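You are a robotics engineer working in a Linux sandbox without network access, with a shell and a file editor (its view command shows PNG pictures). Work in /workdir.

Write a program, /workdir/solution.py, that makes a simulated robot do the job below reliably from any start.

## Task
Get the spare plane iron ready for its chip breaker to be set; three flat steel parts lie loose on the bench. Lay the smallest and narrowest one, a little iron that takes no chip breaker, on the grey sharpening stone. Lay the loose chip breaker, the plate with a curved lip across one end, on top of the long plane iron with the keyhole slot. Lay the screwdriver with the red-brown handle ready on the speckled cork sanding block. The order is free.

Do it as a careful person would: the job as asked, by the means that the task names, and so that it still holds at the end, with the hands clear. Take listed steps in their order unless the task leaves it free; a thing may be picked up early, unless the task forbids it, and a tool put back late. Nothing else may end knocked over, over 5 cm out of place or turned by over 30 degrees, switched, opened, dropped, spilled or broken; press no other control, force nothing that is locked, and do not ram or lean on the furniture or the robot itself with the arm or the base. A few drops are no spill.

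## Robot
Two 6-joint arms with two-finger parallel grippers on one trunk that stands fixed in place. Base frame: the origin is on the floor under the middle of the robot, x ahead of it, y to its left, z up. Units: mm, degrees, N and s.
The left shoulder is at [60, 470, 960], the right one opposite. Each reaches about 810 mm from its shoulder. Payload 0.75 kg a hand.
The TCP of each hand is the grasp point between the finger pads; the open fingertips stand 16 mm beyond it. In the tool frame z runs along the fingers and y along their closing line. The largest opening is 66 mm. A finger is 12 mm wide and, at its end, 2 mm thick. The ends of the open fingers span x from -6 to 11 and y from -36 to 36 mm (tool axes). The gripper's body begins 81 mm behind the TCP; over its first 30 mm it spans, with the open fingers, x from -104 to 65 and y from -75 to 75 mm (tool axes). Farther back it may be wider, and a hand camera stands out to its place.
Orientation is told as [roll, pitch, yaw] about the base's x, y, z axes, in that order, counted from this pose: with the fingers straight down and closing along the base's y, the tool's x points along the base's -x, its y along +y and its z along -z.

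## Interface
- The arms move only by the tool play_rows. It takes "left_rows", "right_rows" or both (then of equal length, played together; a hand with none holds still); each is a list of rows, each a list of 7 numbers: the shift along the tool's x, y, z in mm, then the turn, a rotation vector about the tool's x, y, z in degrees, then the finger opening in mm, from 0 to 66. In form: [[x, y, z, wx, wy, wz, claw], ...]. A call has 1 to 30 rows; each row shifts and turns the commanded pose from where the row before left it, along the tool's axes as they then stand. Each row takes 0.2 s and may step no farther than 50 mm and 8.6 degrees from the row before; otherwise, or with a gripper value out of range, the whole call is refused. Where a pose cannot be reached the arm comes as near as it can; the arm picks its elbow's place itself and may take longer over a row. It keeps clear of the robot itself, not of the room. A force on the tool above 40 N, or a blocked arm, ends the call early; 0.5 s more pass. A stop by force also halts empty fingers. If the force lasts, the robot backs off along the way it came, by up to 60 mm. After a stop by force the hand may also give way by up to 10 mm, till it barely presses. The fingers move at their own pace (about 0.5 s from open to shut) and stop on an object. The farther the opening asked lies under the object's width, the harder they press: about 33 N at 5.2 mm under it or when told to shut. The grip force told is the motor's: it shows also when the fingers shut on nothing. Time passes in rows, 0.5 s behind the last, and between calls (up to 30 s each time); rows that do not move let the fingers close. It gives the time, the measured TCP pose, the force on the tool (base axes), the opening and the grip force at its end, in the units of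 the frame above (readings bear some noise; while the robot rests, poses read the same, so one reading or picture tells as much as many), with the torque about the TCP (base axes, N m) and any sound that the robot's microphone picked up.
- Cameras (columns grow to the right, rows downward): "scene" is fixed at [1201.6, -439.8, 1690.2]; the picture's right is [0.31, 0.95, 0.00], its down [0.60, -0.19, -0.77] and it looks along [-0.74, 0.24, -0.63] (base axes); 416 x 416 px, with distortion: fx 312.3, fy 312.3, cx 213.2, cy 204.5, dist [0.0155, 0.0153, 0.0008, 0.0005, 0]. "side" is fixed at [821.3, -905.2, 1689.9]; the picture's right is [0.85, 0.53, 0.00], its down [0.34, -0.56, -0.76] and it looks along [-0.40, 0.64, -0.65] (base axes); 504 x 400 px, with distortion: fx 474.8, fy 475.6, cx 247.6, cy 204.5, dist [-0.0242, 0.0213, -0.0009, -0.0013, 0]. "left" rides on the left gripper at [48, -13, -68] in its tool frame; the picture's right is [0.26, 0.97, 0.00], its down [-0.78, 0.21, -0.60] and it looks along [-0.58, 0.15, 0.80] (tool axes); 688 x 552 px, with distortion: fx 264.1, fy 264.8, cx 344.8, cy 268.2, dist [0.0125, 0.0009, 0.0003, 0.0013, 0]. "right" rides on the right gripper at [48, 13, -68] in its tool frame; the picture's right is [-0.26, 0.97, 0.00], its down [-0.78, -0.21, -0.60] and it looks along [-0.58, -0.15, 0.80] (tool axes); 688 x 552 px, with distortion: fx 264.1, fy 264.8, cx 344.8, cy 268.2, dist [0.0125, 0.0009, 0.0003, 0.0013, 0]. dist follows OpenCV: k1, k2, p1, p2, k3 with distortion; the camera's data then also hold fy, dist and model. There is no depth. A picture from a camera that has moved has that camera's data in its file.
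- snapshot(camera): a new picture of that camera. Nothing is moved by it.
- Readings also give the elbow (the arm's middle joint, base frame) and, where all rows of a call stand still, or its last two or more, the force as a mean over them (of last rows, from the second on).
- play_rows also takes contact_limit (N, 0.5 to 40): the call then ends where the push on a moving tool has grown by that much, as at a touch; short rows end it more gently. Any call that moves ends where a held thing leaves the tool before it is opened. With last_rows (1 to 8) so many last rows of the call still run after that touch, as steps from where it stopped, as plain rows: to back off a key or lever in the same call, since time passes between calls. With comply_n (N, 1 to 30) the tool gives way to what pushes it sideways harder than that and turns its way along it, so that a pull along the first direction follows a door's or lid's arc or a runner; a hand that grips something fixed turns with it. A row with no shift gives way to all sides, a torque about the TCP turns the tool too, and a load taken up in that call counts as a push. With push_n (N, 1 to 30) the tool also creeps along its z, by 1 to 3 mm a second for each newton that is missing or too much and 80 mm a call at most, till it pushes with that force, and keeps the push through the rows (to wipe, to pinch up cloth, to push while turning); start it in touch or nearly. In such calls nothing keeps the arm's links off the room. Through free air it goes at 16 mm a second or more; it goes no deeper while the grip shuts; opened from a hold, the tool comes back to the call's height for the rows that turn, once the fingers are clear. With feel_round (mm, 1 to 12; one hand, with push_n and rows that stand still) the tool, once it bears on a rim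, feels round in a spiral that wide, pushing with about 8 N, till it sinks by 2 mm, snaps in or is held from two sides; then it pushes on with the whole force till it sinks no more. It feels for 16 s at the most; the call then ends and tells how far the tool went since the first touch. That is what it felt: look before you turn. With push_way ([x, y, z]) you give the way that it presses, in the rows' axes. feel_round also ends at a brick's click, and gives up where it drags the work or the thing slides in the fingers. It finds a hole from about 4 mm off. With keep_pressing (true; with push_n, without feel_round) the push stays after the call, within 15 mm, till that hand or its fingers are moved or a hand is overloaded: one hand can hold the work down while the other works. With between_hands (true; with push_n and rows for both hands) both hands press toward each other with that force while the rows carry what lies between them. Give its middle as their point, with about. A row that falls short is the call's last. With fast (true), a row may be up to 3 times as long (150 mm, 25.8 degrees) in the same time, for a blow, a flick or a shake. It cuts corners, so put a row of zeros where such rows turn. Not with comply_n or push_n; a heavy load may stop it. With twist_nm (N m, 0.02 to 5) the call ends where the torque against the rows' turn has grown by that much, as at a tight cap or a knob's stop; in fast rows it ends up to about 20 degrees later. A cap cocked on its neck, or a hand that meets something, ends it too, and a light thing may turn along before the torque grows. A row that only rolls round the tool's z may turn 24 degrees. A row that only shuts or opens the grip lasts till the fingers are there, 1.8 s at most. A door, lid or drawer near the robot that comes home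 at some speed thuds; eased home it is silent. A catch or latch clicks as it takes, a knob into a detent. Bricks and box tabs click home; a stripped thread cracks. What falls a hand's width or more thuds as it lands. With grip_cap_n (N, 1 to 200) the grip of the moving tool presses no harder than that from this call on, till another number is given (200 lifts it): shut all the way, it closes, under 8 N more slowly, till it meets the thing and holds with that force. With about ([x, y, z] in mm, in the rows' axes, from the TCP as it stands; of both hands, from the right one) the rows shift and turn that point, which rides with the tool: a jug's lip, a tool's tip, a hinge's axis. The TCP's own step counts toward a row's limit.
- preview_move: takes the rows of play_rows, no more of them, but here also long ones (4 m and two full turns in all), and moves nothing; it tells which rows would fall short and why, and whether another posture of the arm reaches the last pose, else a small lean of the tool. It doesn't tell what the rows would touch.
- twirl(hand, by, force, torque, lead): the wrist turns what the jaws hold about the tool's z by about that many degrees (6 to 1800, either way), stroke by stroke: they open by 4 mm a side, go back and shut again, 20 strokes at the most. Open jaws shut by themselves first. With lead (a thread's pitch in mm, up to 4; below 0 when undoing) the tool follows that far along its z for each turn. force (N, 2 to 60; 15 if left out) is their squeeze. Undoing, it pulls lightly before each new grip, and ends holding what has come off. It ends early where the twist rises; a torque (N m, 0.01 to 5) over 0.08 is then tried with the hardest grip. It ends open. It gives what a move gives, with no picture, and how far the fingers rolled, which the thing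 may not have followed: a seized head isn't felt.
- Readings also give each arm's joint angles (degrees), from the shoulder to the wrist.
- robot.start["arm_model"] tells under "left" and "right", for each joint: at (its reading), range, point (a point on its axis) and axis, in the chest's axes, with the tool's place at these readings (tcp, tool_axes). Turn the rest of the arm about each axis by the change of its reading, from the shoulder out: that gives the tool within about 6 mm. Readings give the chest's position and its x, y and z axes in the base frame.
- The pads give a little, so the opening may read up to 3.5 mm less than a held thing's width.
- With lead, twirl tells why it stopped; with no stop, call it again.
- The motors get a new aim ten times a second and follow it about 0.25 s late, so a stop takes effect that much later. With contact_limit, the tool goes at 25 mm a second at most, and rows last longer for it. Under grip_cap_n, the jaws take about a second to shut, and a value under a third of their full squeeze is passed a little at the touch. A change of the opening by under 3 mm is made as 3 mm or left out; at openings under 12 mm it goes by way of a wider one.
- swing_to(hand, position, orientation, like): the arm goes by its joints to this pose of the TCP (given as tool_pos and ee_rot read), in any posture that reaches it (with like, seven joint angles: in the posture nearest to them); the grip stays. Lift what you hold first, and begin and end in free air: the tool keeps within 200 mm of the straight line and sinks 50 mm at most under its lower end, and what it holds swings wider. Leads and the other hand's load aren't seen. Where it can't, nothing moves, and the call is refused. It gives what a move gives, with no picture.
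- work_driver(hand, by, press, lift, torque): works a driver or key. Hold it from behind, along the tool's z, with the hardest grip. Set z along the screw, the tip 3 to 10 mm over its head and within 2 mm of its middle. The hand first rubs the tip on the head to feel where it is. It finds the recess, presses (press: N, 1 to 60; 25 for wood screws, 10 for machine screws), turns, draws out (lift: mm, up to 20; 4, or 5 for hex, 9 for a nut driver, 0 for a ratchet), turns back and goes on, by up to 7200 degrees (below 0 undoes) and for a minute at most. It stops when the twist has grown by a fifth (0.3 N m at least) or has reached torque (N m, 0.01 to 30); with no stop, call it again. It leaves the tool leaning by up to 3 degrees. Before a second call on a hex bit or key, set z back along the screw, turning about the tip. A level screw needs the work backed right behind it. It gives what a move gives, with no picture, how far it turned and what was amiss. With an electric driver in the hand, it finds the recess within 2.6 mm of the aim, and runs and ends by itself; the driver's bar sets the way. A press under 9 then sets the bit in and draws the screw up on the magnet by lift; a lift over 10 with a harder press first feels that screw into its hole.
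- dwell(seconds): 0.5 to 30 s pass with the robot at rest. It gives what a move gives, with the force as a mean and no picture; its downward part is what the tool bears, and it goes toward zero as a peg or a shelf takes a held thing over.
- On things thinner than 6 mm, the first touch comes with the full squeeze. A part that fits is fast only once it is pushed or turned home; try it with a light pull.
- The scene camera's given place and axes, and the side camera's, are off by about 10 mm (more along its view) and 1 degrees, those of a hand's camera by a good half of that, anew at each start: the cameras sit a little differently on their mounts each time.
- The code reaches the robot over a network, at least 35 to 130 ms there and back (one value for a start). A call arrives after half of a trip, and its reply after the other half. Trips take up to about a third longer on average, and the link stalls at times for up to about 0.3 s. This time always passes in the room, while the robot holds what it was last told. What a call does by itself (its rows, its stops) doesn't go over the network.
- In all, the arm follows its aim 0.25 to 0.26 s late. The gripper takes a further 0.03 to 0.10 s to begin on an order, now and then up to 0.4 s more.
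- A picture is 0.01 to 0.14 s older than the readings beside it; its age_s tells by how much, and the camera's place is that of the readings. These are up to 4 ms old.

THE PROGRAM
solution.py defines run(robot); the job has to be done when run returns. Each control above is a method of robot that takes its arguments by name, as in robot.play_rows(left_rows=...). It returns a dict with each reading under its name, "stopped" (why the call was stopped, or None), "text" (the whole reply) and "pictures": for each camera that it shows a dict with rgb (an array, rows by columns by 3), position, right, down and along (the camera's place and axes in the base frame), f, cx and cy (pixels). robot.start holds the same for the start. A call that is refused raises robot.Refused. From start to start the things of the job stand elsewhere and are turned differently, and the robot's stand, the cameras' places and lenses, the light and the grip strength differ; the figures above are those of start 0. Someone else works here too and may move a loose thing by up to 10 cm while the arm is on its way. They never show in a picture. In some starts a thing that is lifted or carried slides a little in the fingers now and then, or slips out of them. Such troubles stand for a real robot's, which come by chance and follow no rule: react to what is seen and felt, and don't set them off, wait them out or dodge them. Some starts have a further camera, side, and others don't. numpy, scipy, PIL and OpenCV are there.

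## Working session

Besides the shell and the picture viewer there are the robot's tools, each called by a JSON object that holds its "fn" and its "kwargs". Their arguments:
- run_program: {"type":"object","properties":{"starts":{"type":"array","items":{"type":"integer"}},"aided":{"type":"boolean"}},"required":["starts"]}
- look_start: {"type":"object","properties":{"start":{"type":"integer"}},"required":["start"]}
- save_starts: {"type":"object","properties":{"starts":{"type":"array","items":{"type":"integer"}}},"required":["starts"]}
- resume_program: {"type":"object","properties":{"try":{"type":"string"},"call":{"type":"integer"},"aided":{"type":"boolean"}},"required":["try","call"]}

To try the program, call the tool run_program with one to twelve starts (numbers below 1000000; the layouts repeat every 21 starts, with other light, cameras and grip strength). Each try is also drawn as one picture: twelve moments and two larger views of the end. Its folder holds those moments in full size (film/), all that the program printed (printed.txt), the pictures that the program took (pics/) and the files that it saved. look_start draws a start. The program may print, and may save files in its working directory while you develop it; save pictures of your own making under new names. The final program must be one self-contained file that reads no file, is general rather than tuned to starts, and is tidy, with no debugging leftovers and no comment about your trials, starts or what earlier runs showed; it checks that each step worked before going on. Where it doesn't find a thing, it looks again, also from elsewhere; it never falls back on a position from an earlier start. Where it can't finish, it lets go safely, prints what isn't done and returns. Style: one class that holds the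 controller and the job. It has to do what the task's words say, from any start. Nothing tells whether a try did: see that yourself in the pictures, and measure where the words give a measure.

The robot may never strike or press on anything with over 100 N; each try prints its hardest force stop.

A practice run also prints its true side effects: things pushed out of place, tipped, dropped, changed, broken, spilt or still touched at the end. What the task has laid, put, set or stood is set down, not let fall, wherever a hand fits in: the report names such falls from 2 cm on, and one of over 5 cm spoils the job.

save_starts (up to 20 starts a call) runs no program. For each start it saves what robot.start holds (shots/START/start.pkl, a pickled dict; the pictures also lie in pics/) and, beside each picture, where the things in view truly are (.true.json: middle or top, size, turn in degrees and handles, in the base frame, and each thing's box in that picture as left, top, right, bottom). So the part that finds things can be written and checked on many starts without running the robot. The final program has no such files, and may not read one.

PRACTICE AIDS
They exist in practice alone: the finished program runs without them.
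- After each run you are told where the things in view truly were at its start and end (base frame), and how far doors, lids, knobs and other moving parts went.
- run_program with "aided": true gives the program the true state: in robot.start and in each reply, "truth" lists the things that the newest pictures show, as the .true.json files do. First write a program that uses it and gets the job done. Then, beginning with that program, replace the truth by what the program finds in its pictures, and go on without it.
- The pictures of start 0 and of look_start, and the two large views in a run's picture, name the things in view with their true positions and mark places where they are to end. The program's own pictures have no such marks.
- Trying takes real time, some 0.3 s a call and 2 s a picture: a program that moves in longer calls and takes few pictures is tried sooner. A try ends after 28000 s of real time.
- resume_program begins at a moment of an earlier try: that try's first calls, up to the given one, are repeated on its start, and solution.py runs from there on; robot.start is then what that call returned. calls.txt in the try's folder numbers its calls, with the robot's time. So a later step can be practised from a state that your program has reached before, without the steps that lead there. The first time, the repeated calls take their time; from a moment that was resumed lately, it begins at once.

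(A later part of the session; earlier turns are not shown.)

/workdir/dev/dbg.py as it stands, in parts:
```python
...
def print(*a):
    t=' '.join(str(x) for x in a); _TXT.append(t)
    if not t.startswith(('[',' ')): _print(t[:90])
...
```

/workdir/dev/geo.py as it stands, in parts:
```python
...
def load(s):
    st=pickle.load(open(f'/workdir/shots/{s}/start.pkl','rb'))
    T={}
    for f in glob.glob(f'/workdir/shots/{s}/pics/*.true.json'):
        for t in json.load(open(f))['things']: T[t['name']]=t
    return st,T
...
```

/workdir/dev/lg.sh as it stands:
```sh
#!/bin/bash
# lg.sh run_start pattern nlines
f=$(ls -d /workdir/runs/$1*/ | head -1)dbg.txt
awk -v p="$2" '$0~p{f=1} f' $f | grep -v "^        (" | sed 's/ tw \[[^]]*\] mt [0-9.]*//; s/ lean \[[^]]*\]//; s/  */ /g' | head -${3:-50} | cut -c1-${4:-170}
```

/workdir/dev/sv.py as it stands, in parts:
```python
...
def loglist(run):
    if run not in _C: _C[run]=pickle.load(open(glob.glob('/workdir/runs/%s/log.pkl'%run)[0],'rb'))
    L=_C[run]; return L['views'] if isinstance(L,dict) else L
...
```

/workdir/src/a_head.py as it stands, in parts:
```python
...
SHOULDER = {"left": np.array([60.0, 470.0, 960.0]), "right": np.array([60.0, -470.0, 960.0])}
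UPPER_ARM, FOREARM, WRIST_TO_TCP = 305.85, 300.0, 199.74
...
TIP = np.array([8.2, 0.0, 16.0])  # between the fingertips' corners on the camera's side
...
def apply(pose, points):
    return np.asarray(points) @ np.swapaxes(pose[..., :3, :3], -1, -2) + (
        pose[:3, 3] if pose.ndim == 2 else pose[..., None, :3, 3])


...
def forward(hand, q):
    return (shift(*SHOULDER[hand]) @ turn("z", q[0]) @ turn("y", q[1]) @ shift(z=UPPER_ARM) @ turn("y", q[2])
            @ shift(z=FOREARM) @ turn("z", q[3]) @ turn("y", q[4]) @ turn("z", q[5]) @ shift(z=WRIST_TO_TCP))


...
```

{"fn": "run_program", "kwargs": {"starts": [0,8,12,17], "aided": true}}

```text
start 0: the program ran to its end; ended at 182 s after 121 calls; force stops 0; side effects: none; picture: runs/010_start0/film.png
truly, at the start (base frame, mm): block plane iron middle [514.0, -26.0, 881.0], turned -71.0 degrees; diamond sharpening stone middle [540.0, -220.0, 893.0], turned 90.0 degrees; spare chip breaker middle [440.0, 123.0, 888.0], turned 0.0 degrees; spare iron middle [504.0, -82.0, 883.0], turned -63.0 degrees; chip breaker screwdriver middle [651.0, 264.0, 890.0], turned 88.0 degrees; sanding block middle [538.0, 89.0, 895.0], turned -171.0 degrees; spare chip breaker screw middle [440.0, 142.0, 883.0], turned to 179.9 degrees (shut 0.0, open 180.0); smoothing plane lever cap middle [505.0, -535.0, 939.0], turned -8.0 degrees; smoothing plane chip breaker middle [505.0, -533.0, 932.0], turned -8.0 degrees; poplar batten middle [549.0, -636.0, 884.0], turned -7.0 degrees; smoothing plane iron middle [508.0, -509.0, 950.0], turned -8.0 degrees; smoothing plane cam lever middle [512.0, -488.0, 988.0], turned to -0.0 degrees (shut 0.0, open 95.0); smoothing plane middle [507.0, -516.0, 942.0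], turned -8.0 degrees; smoothing plane depth wheel middle [510.0, -496.0, 914.0], turned to 60.0 degrees (shut -120.0, open 240.0); smoothing plane lateral lever middle [515.0, -465.0, 985.0], turned to 0.0 degrees (shut -24.0, open 24.0); jack plane lever cap middle [605.0, -511.0, 939.0], turned -9.0 degrees
truly, at the end (base frame, mm): block plane iron middle [544.0, -223.0, 907.0], turned -89.0 degrees; diamond sharpening stone middle [540.0, -220.0, 893.0], turned 90.0 degrees; spare chip breaker middle [473.0, -106.0, 891.0], turned -63.0 degrees; spare iron middle [480.0, -100.0, 881.0], turned -62.0 degrees; chip breaker screwdriver middle [554.0, 96.0, 920.0], turned 89.0 degrees; sanding block middle [538.0, 89.0, 895.0], turned -171.0 degrees; smoothing plane lateral lever middle [515.0, -465.0, 985.0], turned to 0.0 degrees (shut -24.0, open 24.0); smoothing plane cam lever middle [512.0, -488.0, 988.0], turned to -0.0 degrees (shut 0.0, open 95.0); smoothing plane iron middle [508.0, -509.0, 950.0], turned -8.0 degrees; smoothing plane lever cap middle [505.0, -535.0, 939.0], turned -8.0 degrees; smoothing plane middle [507.0, -516.0, 942.0], turned -8.0 degrees; smoothing plane depth wheel middle [510.0, -496.0, 914.0], turned to 60.0 degrees (shut -120.0, open 240.0); smoothing plane chip breaker middle [505.0, -533.0, 932.0], turned -8.0 degrees; jack plane cam lever middle [613.0, -465.0, 988.0], turned to -0.0 degrees (shut 0.0, open 95.0); jack plane lateral lever middle [616.0, -442.0, 986.0], turned to 0.0 degrees (shut -24.0, open 24.0); beeswax block middle [560.0, 400.0, 891.0], turned 70.0 degrees
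truly, parts that move: spare chip breaker screw turns from 0 (shut) to 180 (open) degrees: 179.9 at the start, 169.8 to 179.9 on the way, 169.9 at the end; smoothing plane cam lever turns from 0 (shut) to 95 (open) degrees: -0 at the start, -0 to -0 on the way, -0 at the end; smoothing plane depth wheel turns from -120 (shut) to 240 (open) degrees: 60 at the start, 60 to 60 on the way, 60 at the end; smoothing plane lateral lever turns from -24 (shut) to 24 (open) degrees: 0 at the start, 0 to 0 on the way, 0 at the end; jack plane cam lever turns from 0 (shut) to 95 (open) degrees: -0 at the start, -0 to -0 on the way, -0 at the end; jack plane lateral lever turns from -24 (shut) to 24 (open) degrees: 0 at the start, 0 to 0 on the way, 0 at the end; jack plane depth wheel turns from -120 (shut) to 240 (open) degrees: 60 at the start, 60 to 60 on the way, 60 at the end; short jack plane depth wheel turns from -120 (shut) to 240 (open) degrees: 60 at the start, 60 to 60 on the way, 60 at the end
done

start 8: the program ran to its end; ended at 504 s after 279 calls; force stops 0; side effects: none; picture: runs/010_start8/film.png
truly, at the start (base frame, mm): block plane iron middle [401.0, -7.0, 881.0], turned 112.0 degrees; diamond sharpening stone middle [507.0, -146.0, 893.0], turned 89.0 degrees; spare chip breaker middle [390.0, 173.0, 888.0], turned 0.0 degrees; spare iron middle [454.0, -32.0, 883.0], turned -63.0 degrees; chip breaker screwdriver middle [352.0, 358.0, 890.0], turned 0.0 degrees; sanding block middle [542.0, 239.0, 895.0], turned 46.0 degrees; spare chip breaker screw middle [390.0, 192.0, 883.0], turned to 179.9 degrees (shut 0.0, open 180.0); beeswax block middle [510.0, 450.0, 891.0], turned 70.0 degrees; smoothing plane lateral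 lever middle [465.0, -415.0, 985.0], turned to 0.0 degrees (shut -24.0, open 24.0); short jack plane cam lever middle [756.0, 304.0, 985.0], turned to -0.0 degrees (shut 0.0, open 95.0); short jack plane lateral lever middle [757.0, 327.0, 983.0], turned to 0.0 degrees (shut -24.0, open 24.0); short jack plane iron middle [755.0, 285.0, 946.0], turned -2.0 degrees; short jack plane lever cap middle [754.0, 259.0, 935.0], turned -2.0 degrees; short jack plane chip breaker middle [754.0, 261.0, 927.0], turned -2.0 degrees; smoothing plane cam lever middle [462.0, -438.0, 988.0], turned to -0.0 degrees (shut 0.0, open 95.0); short jack plane middle [755.0, 281.0, 943.0], turned -2.0 degrees
truly, at the end (base frame, mm): block plane iron middle [507.0, -144.0, 907.0], turned 89.0 degrees; diamond sharpening stone middle [507.0, -146.0, 893.0], turned 89.0 degrees; spare chip breaker middle [442.0, 76.0, 888.0], turned -28.0 degrees; spare iron middle [565.0, -31.0, 893.0], turned -38.0 degrees; chip breaker screwdriver middle [548.0, 252.0, 920.0], turned 135.0 degrees; sanding block middle [542.0, 239.0, 895.0], turned 46.0 degrees; smoothing plane cam lever middle [462.0, -438.0, 988.0], turned to -0.0 degrees (shut 0.0, open 95.0); smoothing plane lateral lever middle [465.0, -415.0, 985.0], turned to 0.0 degrees (shut -24.0, open 24.0); smoothing plane iron middle [458.0, -459.0, 950.0], turned -8.0 degrees; smoothing plane lever cap middle [455.0, -485.0, 939.0], turned -8.0 degrees; smoothing plane chip breaker middle [455.0, -483.0, 932.0], turned -8.0 degrees; smoothing plane middle [457.0, -466.0, 942.0], turned -8.0 degrees; smoothing plane depth wheel middle [460.0, -446.0, 914.0], turned to 60.0 degrees (shut -120.0, open 240.0); jack plane cam lever middle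 [563.0, -415.0, 988.0], turned to -0.0 degrees (shut 0.0, open 95.0); jack plane lateral lever middle [566.0, -392.0, 986.0], turned to 0.0 degrees (shut -24.0, open 24.0); jack plane iron middle [559.0, -435.0, 950.0], turned -9.0 degrees
truly, parts that move: spare chip breaker screw turns from 0 (shut) to 180 (open) degrees: 179.9 at the start, 179.1 to 180 on the way, 179.5 at the end; smoothing plane lateral lever turns from -24 (shut) to 24 (open) degrees: 0 at the start, 0 to 0 on the way, 0 at the end; short jack plane cam lever turns from 0 (shut) to 95 (open) degrees: -0 at the start, -0 to -0 on the way, -0 at the end; short jack plane lateral lever turns from -24 (shut) to 24 (open) degrees: 0 at the start, 0 to 0 on the way, 0 at the end; smoothing plane cam lever turns from 0 (shut) to 95 (open) degrees: -0 at the start, -0 to -0 on the way, -0 at the end; smoothing plane depth wheel turns from -120 (shut) to 240 (open) degrees: 60 at the start, 60 to 60 on the way, 60 at the end; jack plane cam lever turns from 0 (shut) to 95 (open) degrees: -0 at the start, -0 to -0 on the way, -0 at the end; jack plane lateral lever turns from -24 (shut) to 24 (open) degrees: 0 at the start, 0 to 0 on the way, 0 at the end
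chip breaker: the long iron isn't where it was
chip breaker: can't find the long iron
chip breaker: can't find the long iron
chip breaker: can't find the long iron
chip breaker: can't find the long iron
chip breaker: can't find the long iron
chip breaker: can't find the long iron
not done: chip breaker

start 12: the program ran to its end; ended at 254 s after 141 calls; force stops 0; side effects: none; picture: runs/010_start12/film.png
truly, at the start (base frame, mm): block plane iron middle [604.0, -53.0, 881.0], turned -63.0 degrees; diamond sharpening stone middle [629.0, -251.0, 893.0], turned 89.0 degrees; spare chip breaker middle [490.0, 73.0, 888.0], turned 0.0 degrees; spare iron middle [554.0, -132.0, 881.0], turned -63.0 degrees; chip breaker screwdriver middle [465.0, 333.0, 890.0], turned 124.0 degrees; sanding block middle [679.0, 155.0, 895.0], turned 7.0 degrees; spare chip breaker screw middle [490.0, 92.0, 883.0], turned to 179.9 degrees (shut 0.0, open 180.0); beeswax block middle [610.0, 350.0, 891.0], turned 70.0 degrees
truly, at the end (base frame, mm): block plane iron middle [625.0, -254.0, 907.0], turned -92.0 degrees; diamond sharpening stone middle [629.0, -251.0, 893.0], turned 89.0 degrees; spare chip breaker middle [555.0, -179.0, 893.0], turned -91.0 degrees; spare iron middle [554.0, -132.0, 881.0], turned -63.0 degrees; chip breaker screwdriver middle [702.0, 153.0, 920.0], turned 77.0 degrees; sanding block middle [679.0, 159.0, 895.0], turned 7.0 degrees; smoothing plane lateral lever middle [565.0, -515.0, 985.0], turned to 0.0 degrees (shut -24.0, open 24.0); smoothing plane cam lever middle [562.0, -538.0, 988.0], turned to -0.0 degrees (shut 0.0, open 95.0); smoothing plane iron middle [558.0, -559.0, 950.0], turned -8.0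 degrees; smoothing plane depth wheel middle [560.0, -546.0, 914.0], turned to 60.0 degrees (shut -120.0, open 240.0); smoothing plane middle [557.0, -566.0, 942.0], turned -8.0 degrees; smoothing plane lever cap middle [555.0, -585.0, 939.0], turned -8.0 degrees; smoothing plane chip breaker middle [555.0, -583.0, 932.0], turned -8.0 degrees; beeswax block middle [610.0, 350.0, 891.0], turned 70.0 degrees; jack plane cam lever middle [663.0, -515.0, 988.0], turned to -0.0 degrees (shut 0.0, open 95.0); jack plane iron middle [659.0, -535.0, 950.0], turned -9.0 degrees
truly, parts that move: spare chip breaker screw turns from 0 (shut) to 180 (open) degrees: 179.9 at the start, 179.9 to 180 on the way, 179.9 at the end; smoothing plane lateral lever turns from -24 (shut) to 24 (open) degrees: 0 at the start, 0 to 0 on the way, 0 at the end; smoothing plane cam lever turns from 0 (shut) to 95 (open) degrees: -0 at the start, -0 to -0 on the way, -0 at the end; smoothing plane depth wheel turns from -120 (shut) to 240 (open) degrees: 60 at the start, 60 to 60 on the way, 60 at the end; short jack plane depth wheel turns from -120 (shut) to 240 (open) degrees: 60 at the start, 60 to 60 on the way, 60 at the end; short jack plane cam lever turns from 0 (shut) to 95 (open) degrees: -0 at the start, -0 to -0 on the way, -0 at the end; short jack plane lateral lever turns from -24 (shut) to 24 (open) degrees: 0 at the start, 0 to 0 on the way, 0 at the end; jack plane lateral lever turns from -24 (shut) to 24 (open) degrees: 0 at the start, 0 to 0 on the way, 0 at the end
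chip breaker: no hand finds a way to move it
chip breaker: the arm stopped: stopped in row 29 (right hand): the held thing left the too
chip breaker: it isn't where it was
chip breaker: it isn't where it was
chip breaker: it isn't where it was
chip breaker: it isn't where it was
chip breaker: it isn't where it was
chip breaker: it isn't where it was
not done: chip breaker

start 17: the program ran to its end; ended at 238 s after 158 calls; force stops 0; side effects: none; picture: runs/010_start17/film.png
truly, at the start (base frame, mm): block plane iron middle [518.0, -10.0, 881.0], turned -128.0 degrees; diamond sharpening stone middle [540.0, -218.0, 893.0], turned 86.0 degrees; spare chip breaker middle [490.0, 123.0, 888.0], turned 0.0 degrees; spare iron middle [554.0, -82.0, 881.0], turned -63.0 degrees; chip breaker screwdriver middle [487.0, 399.0, 890.0], turned 168.0 degrees; sanding block middle [594.0, 121.0, 895.0], turned 128.0 degrees; spare chip breaker screw middle [490.0, 142.0, 883.0], turned to 179.9 degrees (shut 0.0, open 180.0); beeswax block middle [610.0, 400.0, 891.0], turned 70.0 degrees
truly, at the end (base frame, mm): block plane iron middle [538.0, -216.0, 907.0], turned -94.0 degrees; diamond sharpening stone middle [540.0, -218.0, 893.0], turned 86.0 degrees; spare chip breaker middle [546.0, -87.0, 891.0], turned -63.0 degrees; spare iron middle [554.0, -82.0, 881.0], turned -63.0 degrees; chip breaker screwdriver middle [612.0, 108.0, 920.0], turned 48.0 degrees; sanding block middle [593.0, 121.0, 895.0], turned 128.0 degrees; smoothing plane cam lever middle [562.0, -488.0, 988.0], turned to -0.0 degrees (shut 0.0, open 95.0); smoothing plane iron middle [558.0, -509.0, 950.0], turned -8.0 degrees; smoothing plane lever cap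 middle [555.0, -535.0, 939.0], turned -8.0 degrees; smoothing plane middle [557.0, -516.0, 942.0], turned -8.0 degrees; smoothing plane depth wheel middle [560.0, -496.0, 914.0], turned to 60.0 degrees (shut -120.0, open 240.0); smoothing plane chip breaker middle [555.0, -533.0, 932.0], turned -8.0 degrees; jack plane cam lever middle [663.0, -465.0, 988.0], turned to -0.0 degrees (shut 0.0, open 95.0); beeswax block middle [610.0, 400.0, 891.0], turned 70.0 degrees; jack plane iron middle [659.0, -485.0, 950.0], turned -9.0 degrees; jack plane lever cap middle [655.0, -511.0, 939.0], turned -9.0 degrees
truly, parts that move: spare chip breaker screw turns from 0 (shut) to 180 (open) degrees: 179.9 at the start, 178.7 to 179.9 on the way, 179.1 at the end; smoothing plane cam lever turns from 0 (shut) to 95 (open) degrees: -0 at the start, -0 to -0 on the way, -0 at the end; smoothing plane depth wheel turns from -120 (shut) to 240 (open) degrees: 60 at the start, 60 to 60 on the way, 60 at the end; jack plane cam lever turns from 0 (shut) to 95 (open) degrees: -0 at the start, -0 to -0 on the way, -0 at the end; smoothing plane lateral lever turns from -24 (shut) to 24 (open) degrees: 0 at the start, 0 to 0 on the way, 0 at the end; jack plane lateral lever turns from -24 (shut) to 24 (open) degrees: 0 at the start, 0 to 0 on the way, 0 at the end; short jack plane depth wheel turns from -120 (shut) to 240 (open) degrees: 60 at the start, 60 to 60 on the way, 60 at the end; short jack plane cam lever turns from 0 (shut) to 95 (open) degrees: -0 at the start, -0 to -0 on the way, -0 at the end
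little iron: it has moved
done
```

```bash
cd /workdir/dev; ./lg.sh 010_start8 "== aim" 200 | grep -v "settle\|room" | sed -n '10,75p' | cut -c1-130
```

```text
 little ir q0.90 at [ 508.7 -143.1 905.7 180. ] d [-0.5 0.3 0.3 -0.1]
 sharpenin q0.98 at [ 508.1 -145.5 879.6 -179.5] d [ 1.3 1.2 -2. 0.7]
[ 40 64.1] == survey 
 plan chip breaker 6.2 left [180. 10. 0.] [432.5 72. 60. ]
[ 41 67.9] == inspect chip breaker
[ 43 72.2] see l tip [397.4 173.3 955.2] dir -91 F [-11.7 9.9 -3.6] w 66.0
 chip brea q0.98 at [388.4 167.3 875.5 88.2] d [ 3.6 7.1 -3.1 -0.3]
 cork bloc q0.78 at [537.8 230.6 883.5 45.3] d [ 4.7 6.8 -7.6 1.8]
 plan chip breaker 4.7 left [180. 10. 0.] [432.5 72. 60. ]
[ 43 72.2] == grasp chip breaker
[ 45 74.6] see l tip [388.9 166.1 908.8] dir -92 F [ 4.3 -1.3 6.1] w 66.0
 chip brea q0.90 at [386.1 167. 876.9 88. ] d [-0.3 2.3 1.4 -0.1]
[ 51 80.2] see l tip [384.3 168.1 891.1] dir -92 F [12.3 -9.9 -0.3] w 66.0
 chip brea q0.85 at [385.1 166.7 878.3 87.9] d [-0.4 0.9 1.4 -0.1]
[ 53 81.8] see l tip [386.1 166.6 882.3] dir -92 F [ 3.5 -1. 10.6] w 65.9
 chip brea q0.90 at [384.7 166.7 878.6 88. ] d [0. 0.4 0.3 0. ]
[ 54 83.7] fingers 0.0 l tip [387. 166.3 881.9] dir -92 F [ 8.8 -5.1 13.3] w 49.7
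[ 56 85.2] held q0.91 [ 0. -0.3 0.2 -1.3 0.2 -0.1] tip in part [-0.1 0.3 3.5] l tip [386.4 166.6 895.9] dir -92 F [ -0.6 1.3 -10.2
[ 56 85.2] == set_down 
[ 58 88.5] held q0.82 [ 0.1 -0. -0.2 -0.9 -0.2 -0.1] tip in part [-0.1 0.2 3.7] l tip [431.4 70.4 908.1] dir -120 F [-18. 20.1 -5.
[ 62 93.4] fingers 64.8 l tip [433.4 70.8 882. ] dir -120 F [-0.4 -1.6 11.9] w 63.1
[ 63 95.2] == inspect chip breaker
[ 65 96.7] see l tip [440.4 79.3 946.5] dir -120 F [ 17.7 -17.1 2.9] w 64.7
 chip brea q0.96 at [435. 70.5 878.7 60.2] d [ 0.4 -0.5 0.5 0.3]
[ 65 96.7] == survey 
 plan chip breaker 2.7 right [ 0. 30. -10.] None
[ 66 102.3] == inspect chip breaker
[ 68 106.2] see r tip [412. 35.5 943.4] dir 60 F [-10. -13.9 -0.3] w 66.0
 chip brea q0.96 at [441. 76.8 878.1 62.7] d [ 8.5 -2.1 -0.6 2.5]
 plan chip breaker 1.7 right [ 0. 30. -10.] None
[ 68 106.2] == grasp chip breaker
[ 70 108.5] see r tip [437.3 66.9 909.7] dir 62 F [2. 4.3 6. ] w 66.0
 chip brea q1.00 at [442.2 78.5 878.4 62.4] d [ 2. -0.3 0.3 -0.3]
 cork bloc q0.95 at [541.2 242.7 877.6 46.2] d [11. 6.1 -5.9 0.9]
[ 75 113.1] see r tip [437.5 69.9 893.2] dir 62 F [8. 9.4 0.8] w 66.0
 chip brea q1.00 at [442.3 78.5 878.8 62.2] d [ 0.1 -0.1 0.4 -0.2]
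 cork bloc q0.94 at [542.1 243.3 878.4 46. ] d [ 1. -0.2 0.8 -0.2]
[ 77 115.0] see r tip [437.6 70.1 882.5] dir 62 F [ 7. 7. 12.8] w 65.8
 chip brea q1.00 at [442.5 78.9 879.1 62.1] d [ 0.5 0. 0.3 -0.1]
 cork bloc q0.96 at [542.6 241.1 879. 43.2] d [-1.2 -1.9 0.7 -2.8]
[ 78 116.8] fingers 0.0 r tip [440.1 68.7 882.5] dir 63 F [-2.4 -3.9 6.9] w 49.8
[ 80 118.3] held q0.88 [ 0.3 -0.1 0.1 0.2 0.1 -0.1] tip in part [-10.3 0. 3.3] r tip [437.1 69.3 890.6] dir 63 F [-2.3 -3.1 -7.5] 
[ 80 118.3] == aim 
[ 82 123.2] held q0.97 [-0.5 -0. -0.2 0.3 -0.1 0.2] tip in part [-9.9 0.1 3.6] r tip [ 470.9 -130. 977. ] dir 29 F [13.6 13.9 -0.2
[ 82 123.2] see r tip [ 470.9 -130. 977. ] dir 29 F [13.6 13.9 -0.2] w 49.8
[ 84 128.5] held q0.96 [ 0. 0. -0. 0.3 -0.1 0.1] tip in part [-9.9 0.1 3.6] r tip [408.6 49.9 956.5] dir 29 F [-11.7 -23.2 -5.8] w
[ 84 128.5] see r tip [408.6 49.9 956.3] dir 29 F [-11.7 -23.2 -5.8] w 49.8
 sharpenin q0.76 at [ 508. -134.8 881.9 179.7] d [ 0. -10.7 2.4 -0.8]
[ 86 133.3] held q0.96 [-0.1 -0. 0. -0.4 0.2 -0.1] tip in part [-9.8 0.1 3.6] r tip [530.7 -69.1 950.7] dir 29 F [16. 15.6 -1. ] w
[ 86 133.3] see r tip [530.7 -69.1 950.7] dir 29 F [16. 15.6 -1. ] w 49.8
 little ir q0.86 at [ 508.2 -142.1 907.4 179.8] d [ 0.5 -1.1 1.6 -0.1]
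 sharpenin q0.87 at [ 509.8 -144.3 880.6 179.9] d [-1.8 9.5 -1.4 0.2]
chip breaker: the long iron isn't where it was
[ 86 133.3] == recover 
[ 86 133.3] == set_down 
[ 88 138.1] held q0.97 [ 0.3 -0. 0. -0.3 0. -0.2] tip in part [-10.1 0. 3.5] r tip [437.4 70.1 937.6] dir 62 F [-16.8 -24.7 -6.8] 
[ 95 147.3] fingers 64.8 r tip [438.4 69.9 882.5] dir 62 F [11.4 17.8 4.3] w 64.6
[ 97 150.6] == survey 
[100 157.1] see l tip [ 380.4 200.3 1146.7] dir -18 F [-14.8 14.1 -17.3] w 64.7
 sharpenin q0.91 at [ 493.4 -141.6 886.3 177.1] d [16.3 -2.7 5.7 -2.8]
 cork bloc q1.00 at [540. 232.8 881.2 44.3] d [-7.6 -4.3 2.2 1.1]
 screwdriv q0.85 at [353.6 359.5 876. 89. ] d [ 4.7 15.9 -4. 0.4]
 chip brea q1.00 at [436.1 73.1 880.9 60.3] d [-7.7 3.7 1.9 -1.9]
[103 163.4] see r tip [ 381.4 -198.6 1146.4] dir 18 F [-14. -13.4 -15.5] w 64.8
 sharpenin q0.97 at [ 505.2 -145.9 883.5 179.7] d [-12. 3.8 -2.8 2.6]
 chip brea q1.00 at [439.6 72.2 884. 62. ] d [ 1. -3.5 3.1 1.7]
```

```bash
cd /workdir/dev; ./lg.sh 010_start12 "plan chip" 200 | grep -v "settle\|room" | sed -n '1,62p' | cut -c1-150
```

```text
 plan chip breaker 9.9 right [ 0. 40. -20.] None
[ 30 44.8] == inspect chip breaker
[ 32 49.0] see r tip [488.2 15. 941.4] dir 88 F [-0.4 -1.5 4.3] w 65.9
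 chip brea q1.00 at [492.7 74.5 878.9 89.4] d [ 0.8 -2.5 -1.1 1.1]
 plan chip breaker 11.8 left [180. 30. 10.] [500.3 12. 90. ]
[ 33 54.3] == inspect chip breaker
[ 35 58.5] see l tip [491.1 114.8 945.9] dir -90 F [-19. 11.2 -2.5] w 65.9
 chip brea q1.00 at [488.8 71.9 878.6 88.1] d [-2.6 3.8 -0.3 -1.3]
 plan chip breaker 9.5 right [ 0. 40. -20.] None
[ 36 63.3] == inspect chip breaker
[ 38 67.2] see r tip [484.7 11.3 937.4] dir 88 F [-11.7 -11. 0.8] w 65.9
 chip brea q0.97 at [492.5 74.5 879.3 89.5] d [ 2.7 -3.6 0.7 1.4]
 plan chip breaker 11.8 left [180. 30. 10.] [500.3 12. 90. ]
[ 39 72.6] == inspect chip breaker
[ 41 76.8] see l tip [491.1 116.2 945.5] dir -90 F [-15. 10.2 -1.3] w 65.9
 chip brea q1.00 at [489.1 71.7 879.3 88.3] d [-2.9 3.4 -0. -1.2]
chip breaker: no hand finds a way to move it
[ 41 76.8] == recover 
[ 42 77.9] == survey 
 plan chip breaker 9.5 right [ 0. 40. -20.] None
[ 43 82.5] == inspect chip breaker
[ 45 86.4] see r tip [485.8 12.1 937.8] dir 88 F [-15.5 -13.7 -0.2] w 65.9
 chip brea q0.96 at [492.8 74.8 879.6 89.5] d [ 3.2 -3.7 0.3 1.2]
 plan chip breaker 11.8 left [180. 30. 10.] [500.3 12. 90. ]
[ 46 91.8] == inspect chip breaker
[ 48 95.9] see l tip [491.9 115.4 944.8] dir -90 F [-19.3 12.1 -3.9] w 65.9
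 chip brea q1.00 at [488.8 71.8 879.5 88.4] d [-3. 4. -0.1 -1.1]
 plan chip breaker 9.5 right [ 0. 40. -20.] None
[ 49 100.7] == inspect chip breaker
[ 51 104.7] see r tip [484.9 12.5 937.7] dir 88 F [-17.8 -14.7 -2.4] w 65.9
 chip brea q0.97 at [492.5 74.5 879.9 89.5] d [ 2.8 -3.6 0.5 1.1]
 plan chip breaker 11.7 right [ 0. 45. -10.] None
[ 51 104.7] == grasp chip breaker
[ 53 107.3] see r tip [492.4 64.4 910.1] dir 89 F [4.5 2.8 5.9] w 65.9
 chip brea q1.00 at [492.2 75.7 879.5 89.6] d [ 1.2 0.3 -0.4 0.1]
[ 57 110.8] see r tip [492.5 65.2 894.4] dir 90 F [-5.9 -4.9 -5.3] w 65.9
 chip brea q1.00 at [492. 75.8 879.4 89.5] d [ 0.1 0.2 -0.1 -0.1]
[ 59 112.4] see r tip [492.4 65.8 883. ] dir 90 F [ 1.9 -0.9 7.9] w 65.9
 chip brea q1.00 at [492.1 76.1 879.8 89.5] d [ 0.2 -0. 0.4 0. ]
[ 60 114.0] fingers 0.0 r tip [493.2 66.6 882.8] dir 90 F [-9.7 -9.8 4.7] w 49.7
[ 62 115.6] held q1.00 [-0.2 -0.2 -0.1 -0.4 0.6 0.1] tip in part [-10.1 0.2 3.2] r tip [491.4 65.6 889.2] dir 89 F [-4.8 -3.8 -7.2] w 49.7
[ 62 115.6] == aim 
 STOP stopped in row 29 (right hand): the held thing left the tool; the commanded pose is now the measured one | time: 122.4 left_tool_pos: [334.0, 40
chip breaker: the arm stopped: stopped in row 29 (right hand): the held thing left the tool; the commanded pose is now the measured one
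[ 64 123.2] == recover 
[ 65 124.1] == survey 
 plan chip breaker 226.3 right [ 0. 20. -20.] None
[ 65 124.1] == inspect chip breaker
[ 67 127.8] see r tip [ 540. -243.2 955. ] dir 27 F [-15.4 -9. -4.2] w 65.9
 sharpenin q1.00 at [ 630.8 -250.2 879.5 -1.5] d [-0.6 0.2 0.5 0.1]
 little ir q0.86 at [ 625.5 -253.3 906.8 -1.9] d [-0.9 -0. 1. -0. ]
chip breaker: it isn't where it was
[ 67 127.8] == recover 
[ 68 130.4] == survey 
[ 71 136.4] see l tip [ 380. 199.1 1142.8] dir -18 F [-16.9 15.9 -18.2] w 65.9
 cork bloc q1.00 at [679. 150.2 879.1 6.2] d [-3. 0.1 -0.9 0.5]
 screwdriv q1.00 at [ 470.2 333.4 876.5 -147.2] d [ 5.2 -1. -3.5 0.4]
[ 74 141.8] see r tip [ 379.6 -199.4 1145.6] dir 18 F [-13.4 -13.8 -14.7] w 65.9
 sharpenin q1.00 at [ 627.7 -251.1 883. -1.4] d [-3.2 -1. 3.5 0.1]
 long iron q0.86 at [ 556.8 -132.6 879.2 27. ] d [-0.6 -2.2 -1.4 0.3]
 chip brea q0.88 at [ 565.6 -179.7 870.3 -1.4] d 
 plan chip breaker 71.9 right [ 0. 20. 30.] None
```

```bash
cd /workdir/dev; python sv.py 010_start8 40 68 82 84 86 103 010_start12 62 67 74; python - <<'E'
from sv import *
for run,n in(('010_start8','spare iron'),('010_start0','spare iron'),('010_start17','block plane iron'),('009_start0','sanding block')):
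    last=None
    for r in loglist(run):
        for t in r['truth']:
            if t['name']==n and (t['centre'],t['yaw'])!=last: last=(t['centre'],t['yaw']); print(run,r['n'],r['tag'],last,t.get('tilt'))
E
```

```text
010_start8 4 survey  ([454.0, -32.0, 883.0], -63.0) 3
010_start8 21 grasp little iron ([516.0, 10.0, 883.0], -75.0) 1
010_start8 29 grasp little iron ([513.0, 17.0, 888.0], -80.0) 5
010_start8 31 aim  ([565.0, -31.0, 893.0], -38.0) 18
010_start0 4 survey  ([504.0, -82.0, 883.0], -63.0) 3
010_start0 18 grasp little iron ([480.0, -100.0, 881.0], -62.0) 0
010_start17 4 survey  ([518.0, -10.0, 881.0], -128.0) 0
010_start17 28 grasp little iron ([518.0, -11.0, 890.0], -129.0) 1
010_start17 30 set_down  ([523.0, 7.0, 931.0], -90.0) 1
010_start17 40 inspect little iron ([525.0, 5.0, 881.0], -88.0) 0
010_start17 45 grasp little iron ([581.0, -3.0, 881.0], -88.0) 0
010_start17 62 grasp little iron ([581.0, -1.0, 892.0], -88.0) 0
010_start17 64 aim  ([516.0, -306.0, 982.0], -92.0) 1
010_start17 66 set_down  ([539.0, -217.0, 935.0], -95.0) 1
010_start17 75 inspect little iron ([538.0, -216.0, 907.0], -94.0) 0
009_start0 4 survey  ([538.0, 89.0, 895.0], -171.0) 0
009_start0 71 inspect chip breaker ([503.0, 158.0, 895.0], -169.0) 0
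009_start0 74 inspect chip breaker ([499.0, 166.0, 895.0], -169.0) 0
009_start0 121 set_down  ([499.0, 245.0, 895.0], -148.0) 0
009_start0 153 set_down  ([513.0, 224.0, 895.0], -172.0) 0
```

View /workdir/tmp/m1.png

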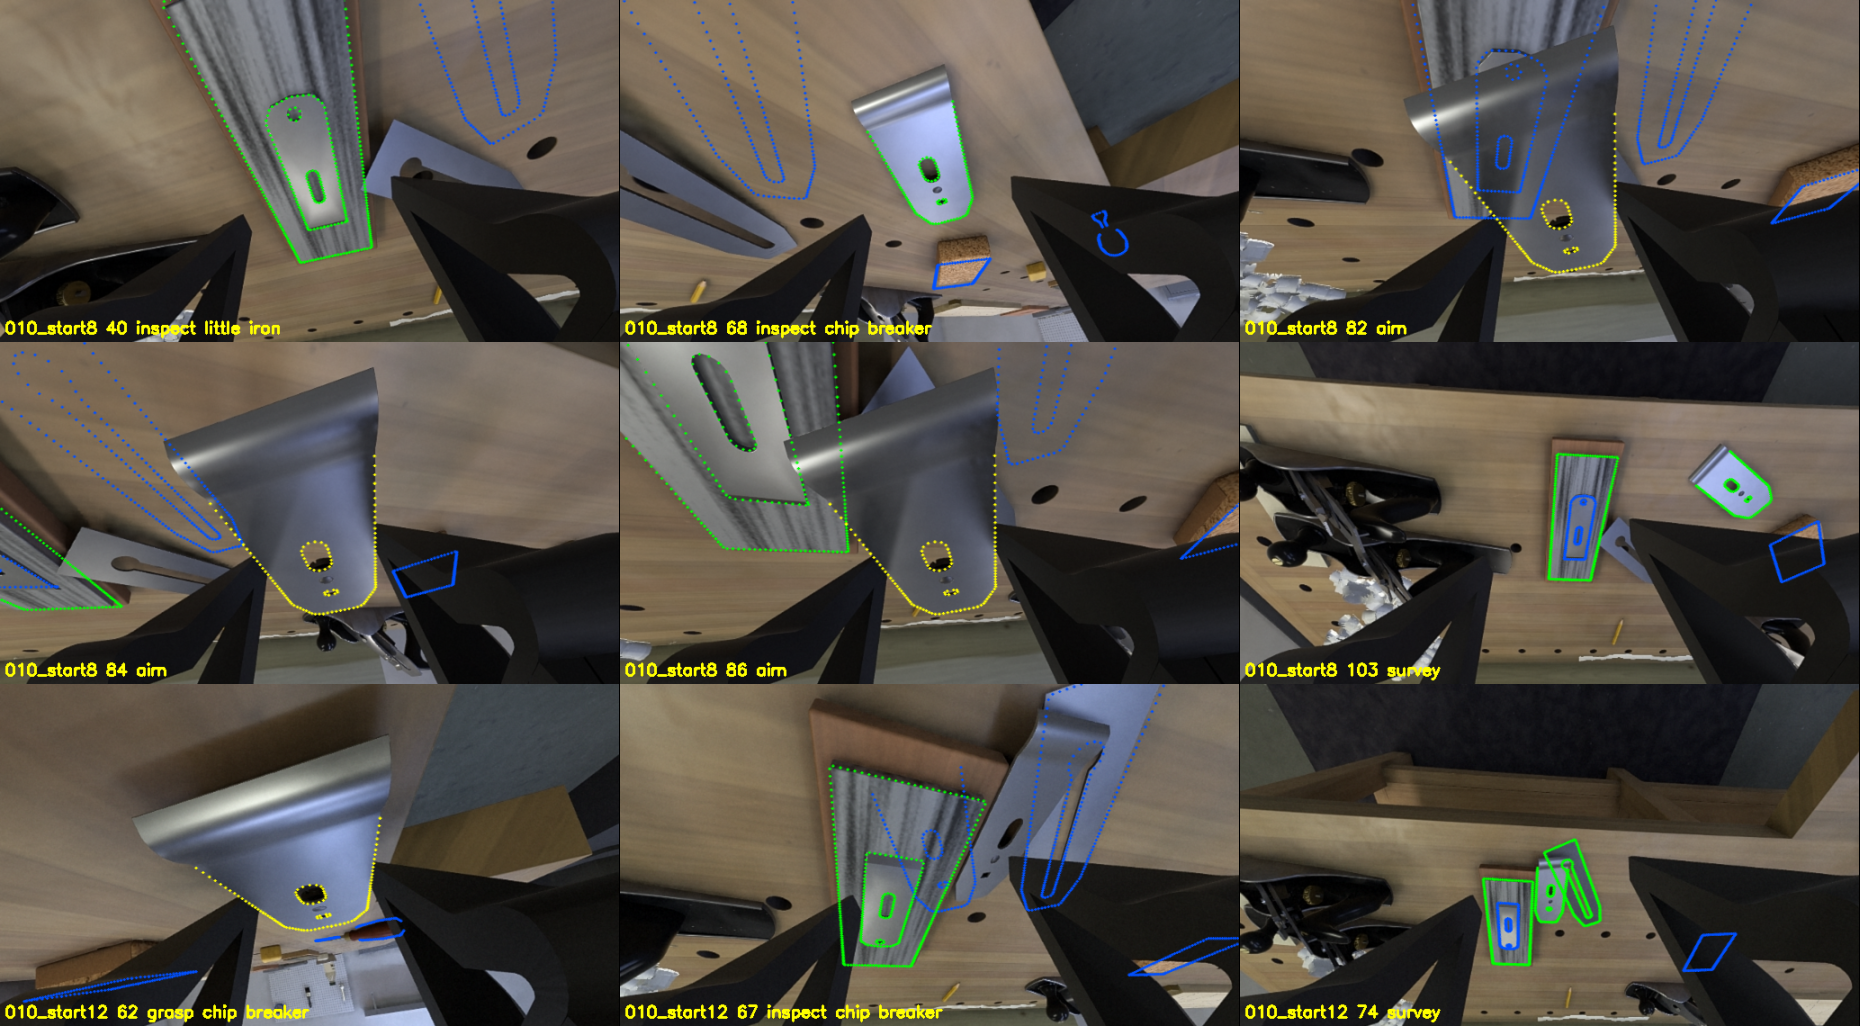

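```bash
cd /workdir/dev; cat > t11.py <<'E'
from sv import *
R=[]
for f in sorted(glob.glob('/workdir/runs/%s*/log.pkl'%sys.argv[1])):
    for m in pickle.load(open(f,'rb'))['moves']:
        if m['fn']!='move' or m['stop'] or len(m['cmds'])<1: continue
        h=m['hand']; q=m['q']; c=m['cmds'][-1]; G=m['goal']; g=G[-1]; T=forward(h,q); w=T[:3,3]-WRIST_TO_TCP*T[:3,2]-SHOULDER[h]
        if m['fn2'] in('grasp','set_down') and apply(T,TIP)[2]<(892 if m['fn2']=='grasp' else 915): continue
        last=G[-1]-G[max(-3,-len(G))]
        R.append(dict(run=f.split('/')[3],h=h,fn=m['fn2'],q=q,lead=c-q,last=last,step=G[-1]-G[-2],r=np.hypot(*w[:2]),e=apply(T,TIP)-apply(forward(h,g),TIP),F=np.linalg.norm(m['F']),held=m['held']))
import collections
for fn in sorted({r['fn'] for r in R}):
    e=np.array([r['e'] for r in R if r['fn']==fn]); print(fn,len(e),'z mean %.1f sd %.1f min %.1f max %.1f'%(e[:,2].mean(),e[:,2].std(),e[:,2].min(),e[:,2].max()),'xy rms %.1f'%np.sqrt((e[:,:2]**2).sum(1).mean()))
for j in range(6):
  for sg in(-1,1):
    S=[r for r in R if r['last'][j]*sg>0.4 and r['step'][j]*sg>0.05]
    A=np.array([[1,(r['r']-500)/100,min(abs(r['step'][j]),3),r['held'] is not None] for r in S],float); y=np.array([r['lead'][j] for r in S]); x=np.linalg.lstsq(A,y,rcond=None)[0]; res=y-A@x
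    g=collections.defaultdict(list); [g[r['run'],r['h']].append(e) for r,e in zip(S,res)]
    print(j,sg,len(S),'mean %.2f sd %.2f'%(y.mean(),y.std()),'fit',x,'res %.2f within-hand %.2f'%(res.std(),np.sqrt(np.mean(np.concatenate([(np.array(v)-np.mean(v))**2 for v in g.values()])))))
for lo in range(15,100,10):
    F=[r['F'] for r in R if lo<=r['q'][2]<lo+10]
    if F: print('elbow',lo,len(F),np.percentile(F,[50,90,100]))
E
python t11.py 010
```

```text
align 1 z mean -3.9 sd 0.0 min -3.9 max -3.9 xy rms 1.4
carry 28 z mean -4.0 sd 3.4 min -11.4 max 1.3 xy rms 1.6
grasp 31 z mean -0.7 sd 3.4 min -9.4 max 7.5 xy rms 1.4
let_go 15 z mean -7.9 sd 2.7 min -13.8 max -4.0 xy rms 1.8
recover 16 z mean -0.4 sd 1.8 min -5.8 max 0.7 xy rms 0.8
set_down 5 z mean 0.0 sd 1.1 min -1.5 max 1.3 xy rms 1.1
travel 209 z mean 1.0 sd 3.8 min -16.3 max 7.7 xy rms 2.2
0 -1 18 mean -0.15 sd 0.13 fit [-0.22 -0.02 -0.05  0.11] res 0.12 within-hand 0.09
0 1 9 mean 0.19 sd 0.04 fit [ 0.12 -0.01 -0.05  0.12] res 0.04 within-hand 0.03
1 -1 21 mean -2.44 sd 0.33 fit [-2.7  -0.27  0.12  0.1 ] res 0.23 within-hand 0.18
1 1 44 mean -0.28 sd 0.25 fit [-0.22 -0.12 -0.07 -0.02] res 0.21 within-hand 0.18
2 -1 40 mean -1.03 sd 0.39 fit [-0.95 -0.15 -0.07  0.04] res 0.37 within-hand 0.28
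2 1 40 mean -0.04 sd 0.33 fit [-0.12 -0.04  0.13 -0.17] res 0.31 within-hand 0.29
3 -1 30 mean -0.27 sd 0.29 fit [-0.29  0.07  0.01  0.05] res 0.28 within-hand 0.22
3 1 29 mean 0.16 sd 0.40 fit [ 0.24 -0.11 -0.03 -0.19] res 0.37 within-hand 0.28
4 -1 42 mean -0.28 sd 0.29 fit [-0.23  0.06 -0.03 -0.01] res 0.29 within-hand 0.25
4 1 38 mean 0.23 sd 0.25 fit [ 0.2  -0.07  0.08 -0.11] res 0.24 within-hand 0.23
5 -1 41 mean -0.14 sd 0.26 fit [-0.17  0.06  0.03 -0.  ] res 0.26 within-hand 0.20
5 1 41 mean 0.19 sd 0.25 fit [ 0.17 -0.05  0.04 -0.07] res 0.24 within-hand 0.22
elbow 15 19 [26.73 32.81 35.4 ]
elbow 25 16 [16.31 34.89 37.71]
elbow 35 67 [24.49 29.12 34.22]
elbow 45 31 [18.6  23.25 29.64]
elbow 55 38 [18.96 22.77 23.98]
elbow 65 9 [18.32 21.16 21.82]
elbow 75 111 [13.8  17.12 20.45]
elbow 85 4 [11.08 14.31 15.54]
elbow 95 4 [11.91 16.46 16.5 ]
```

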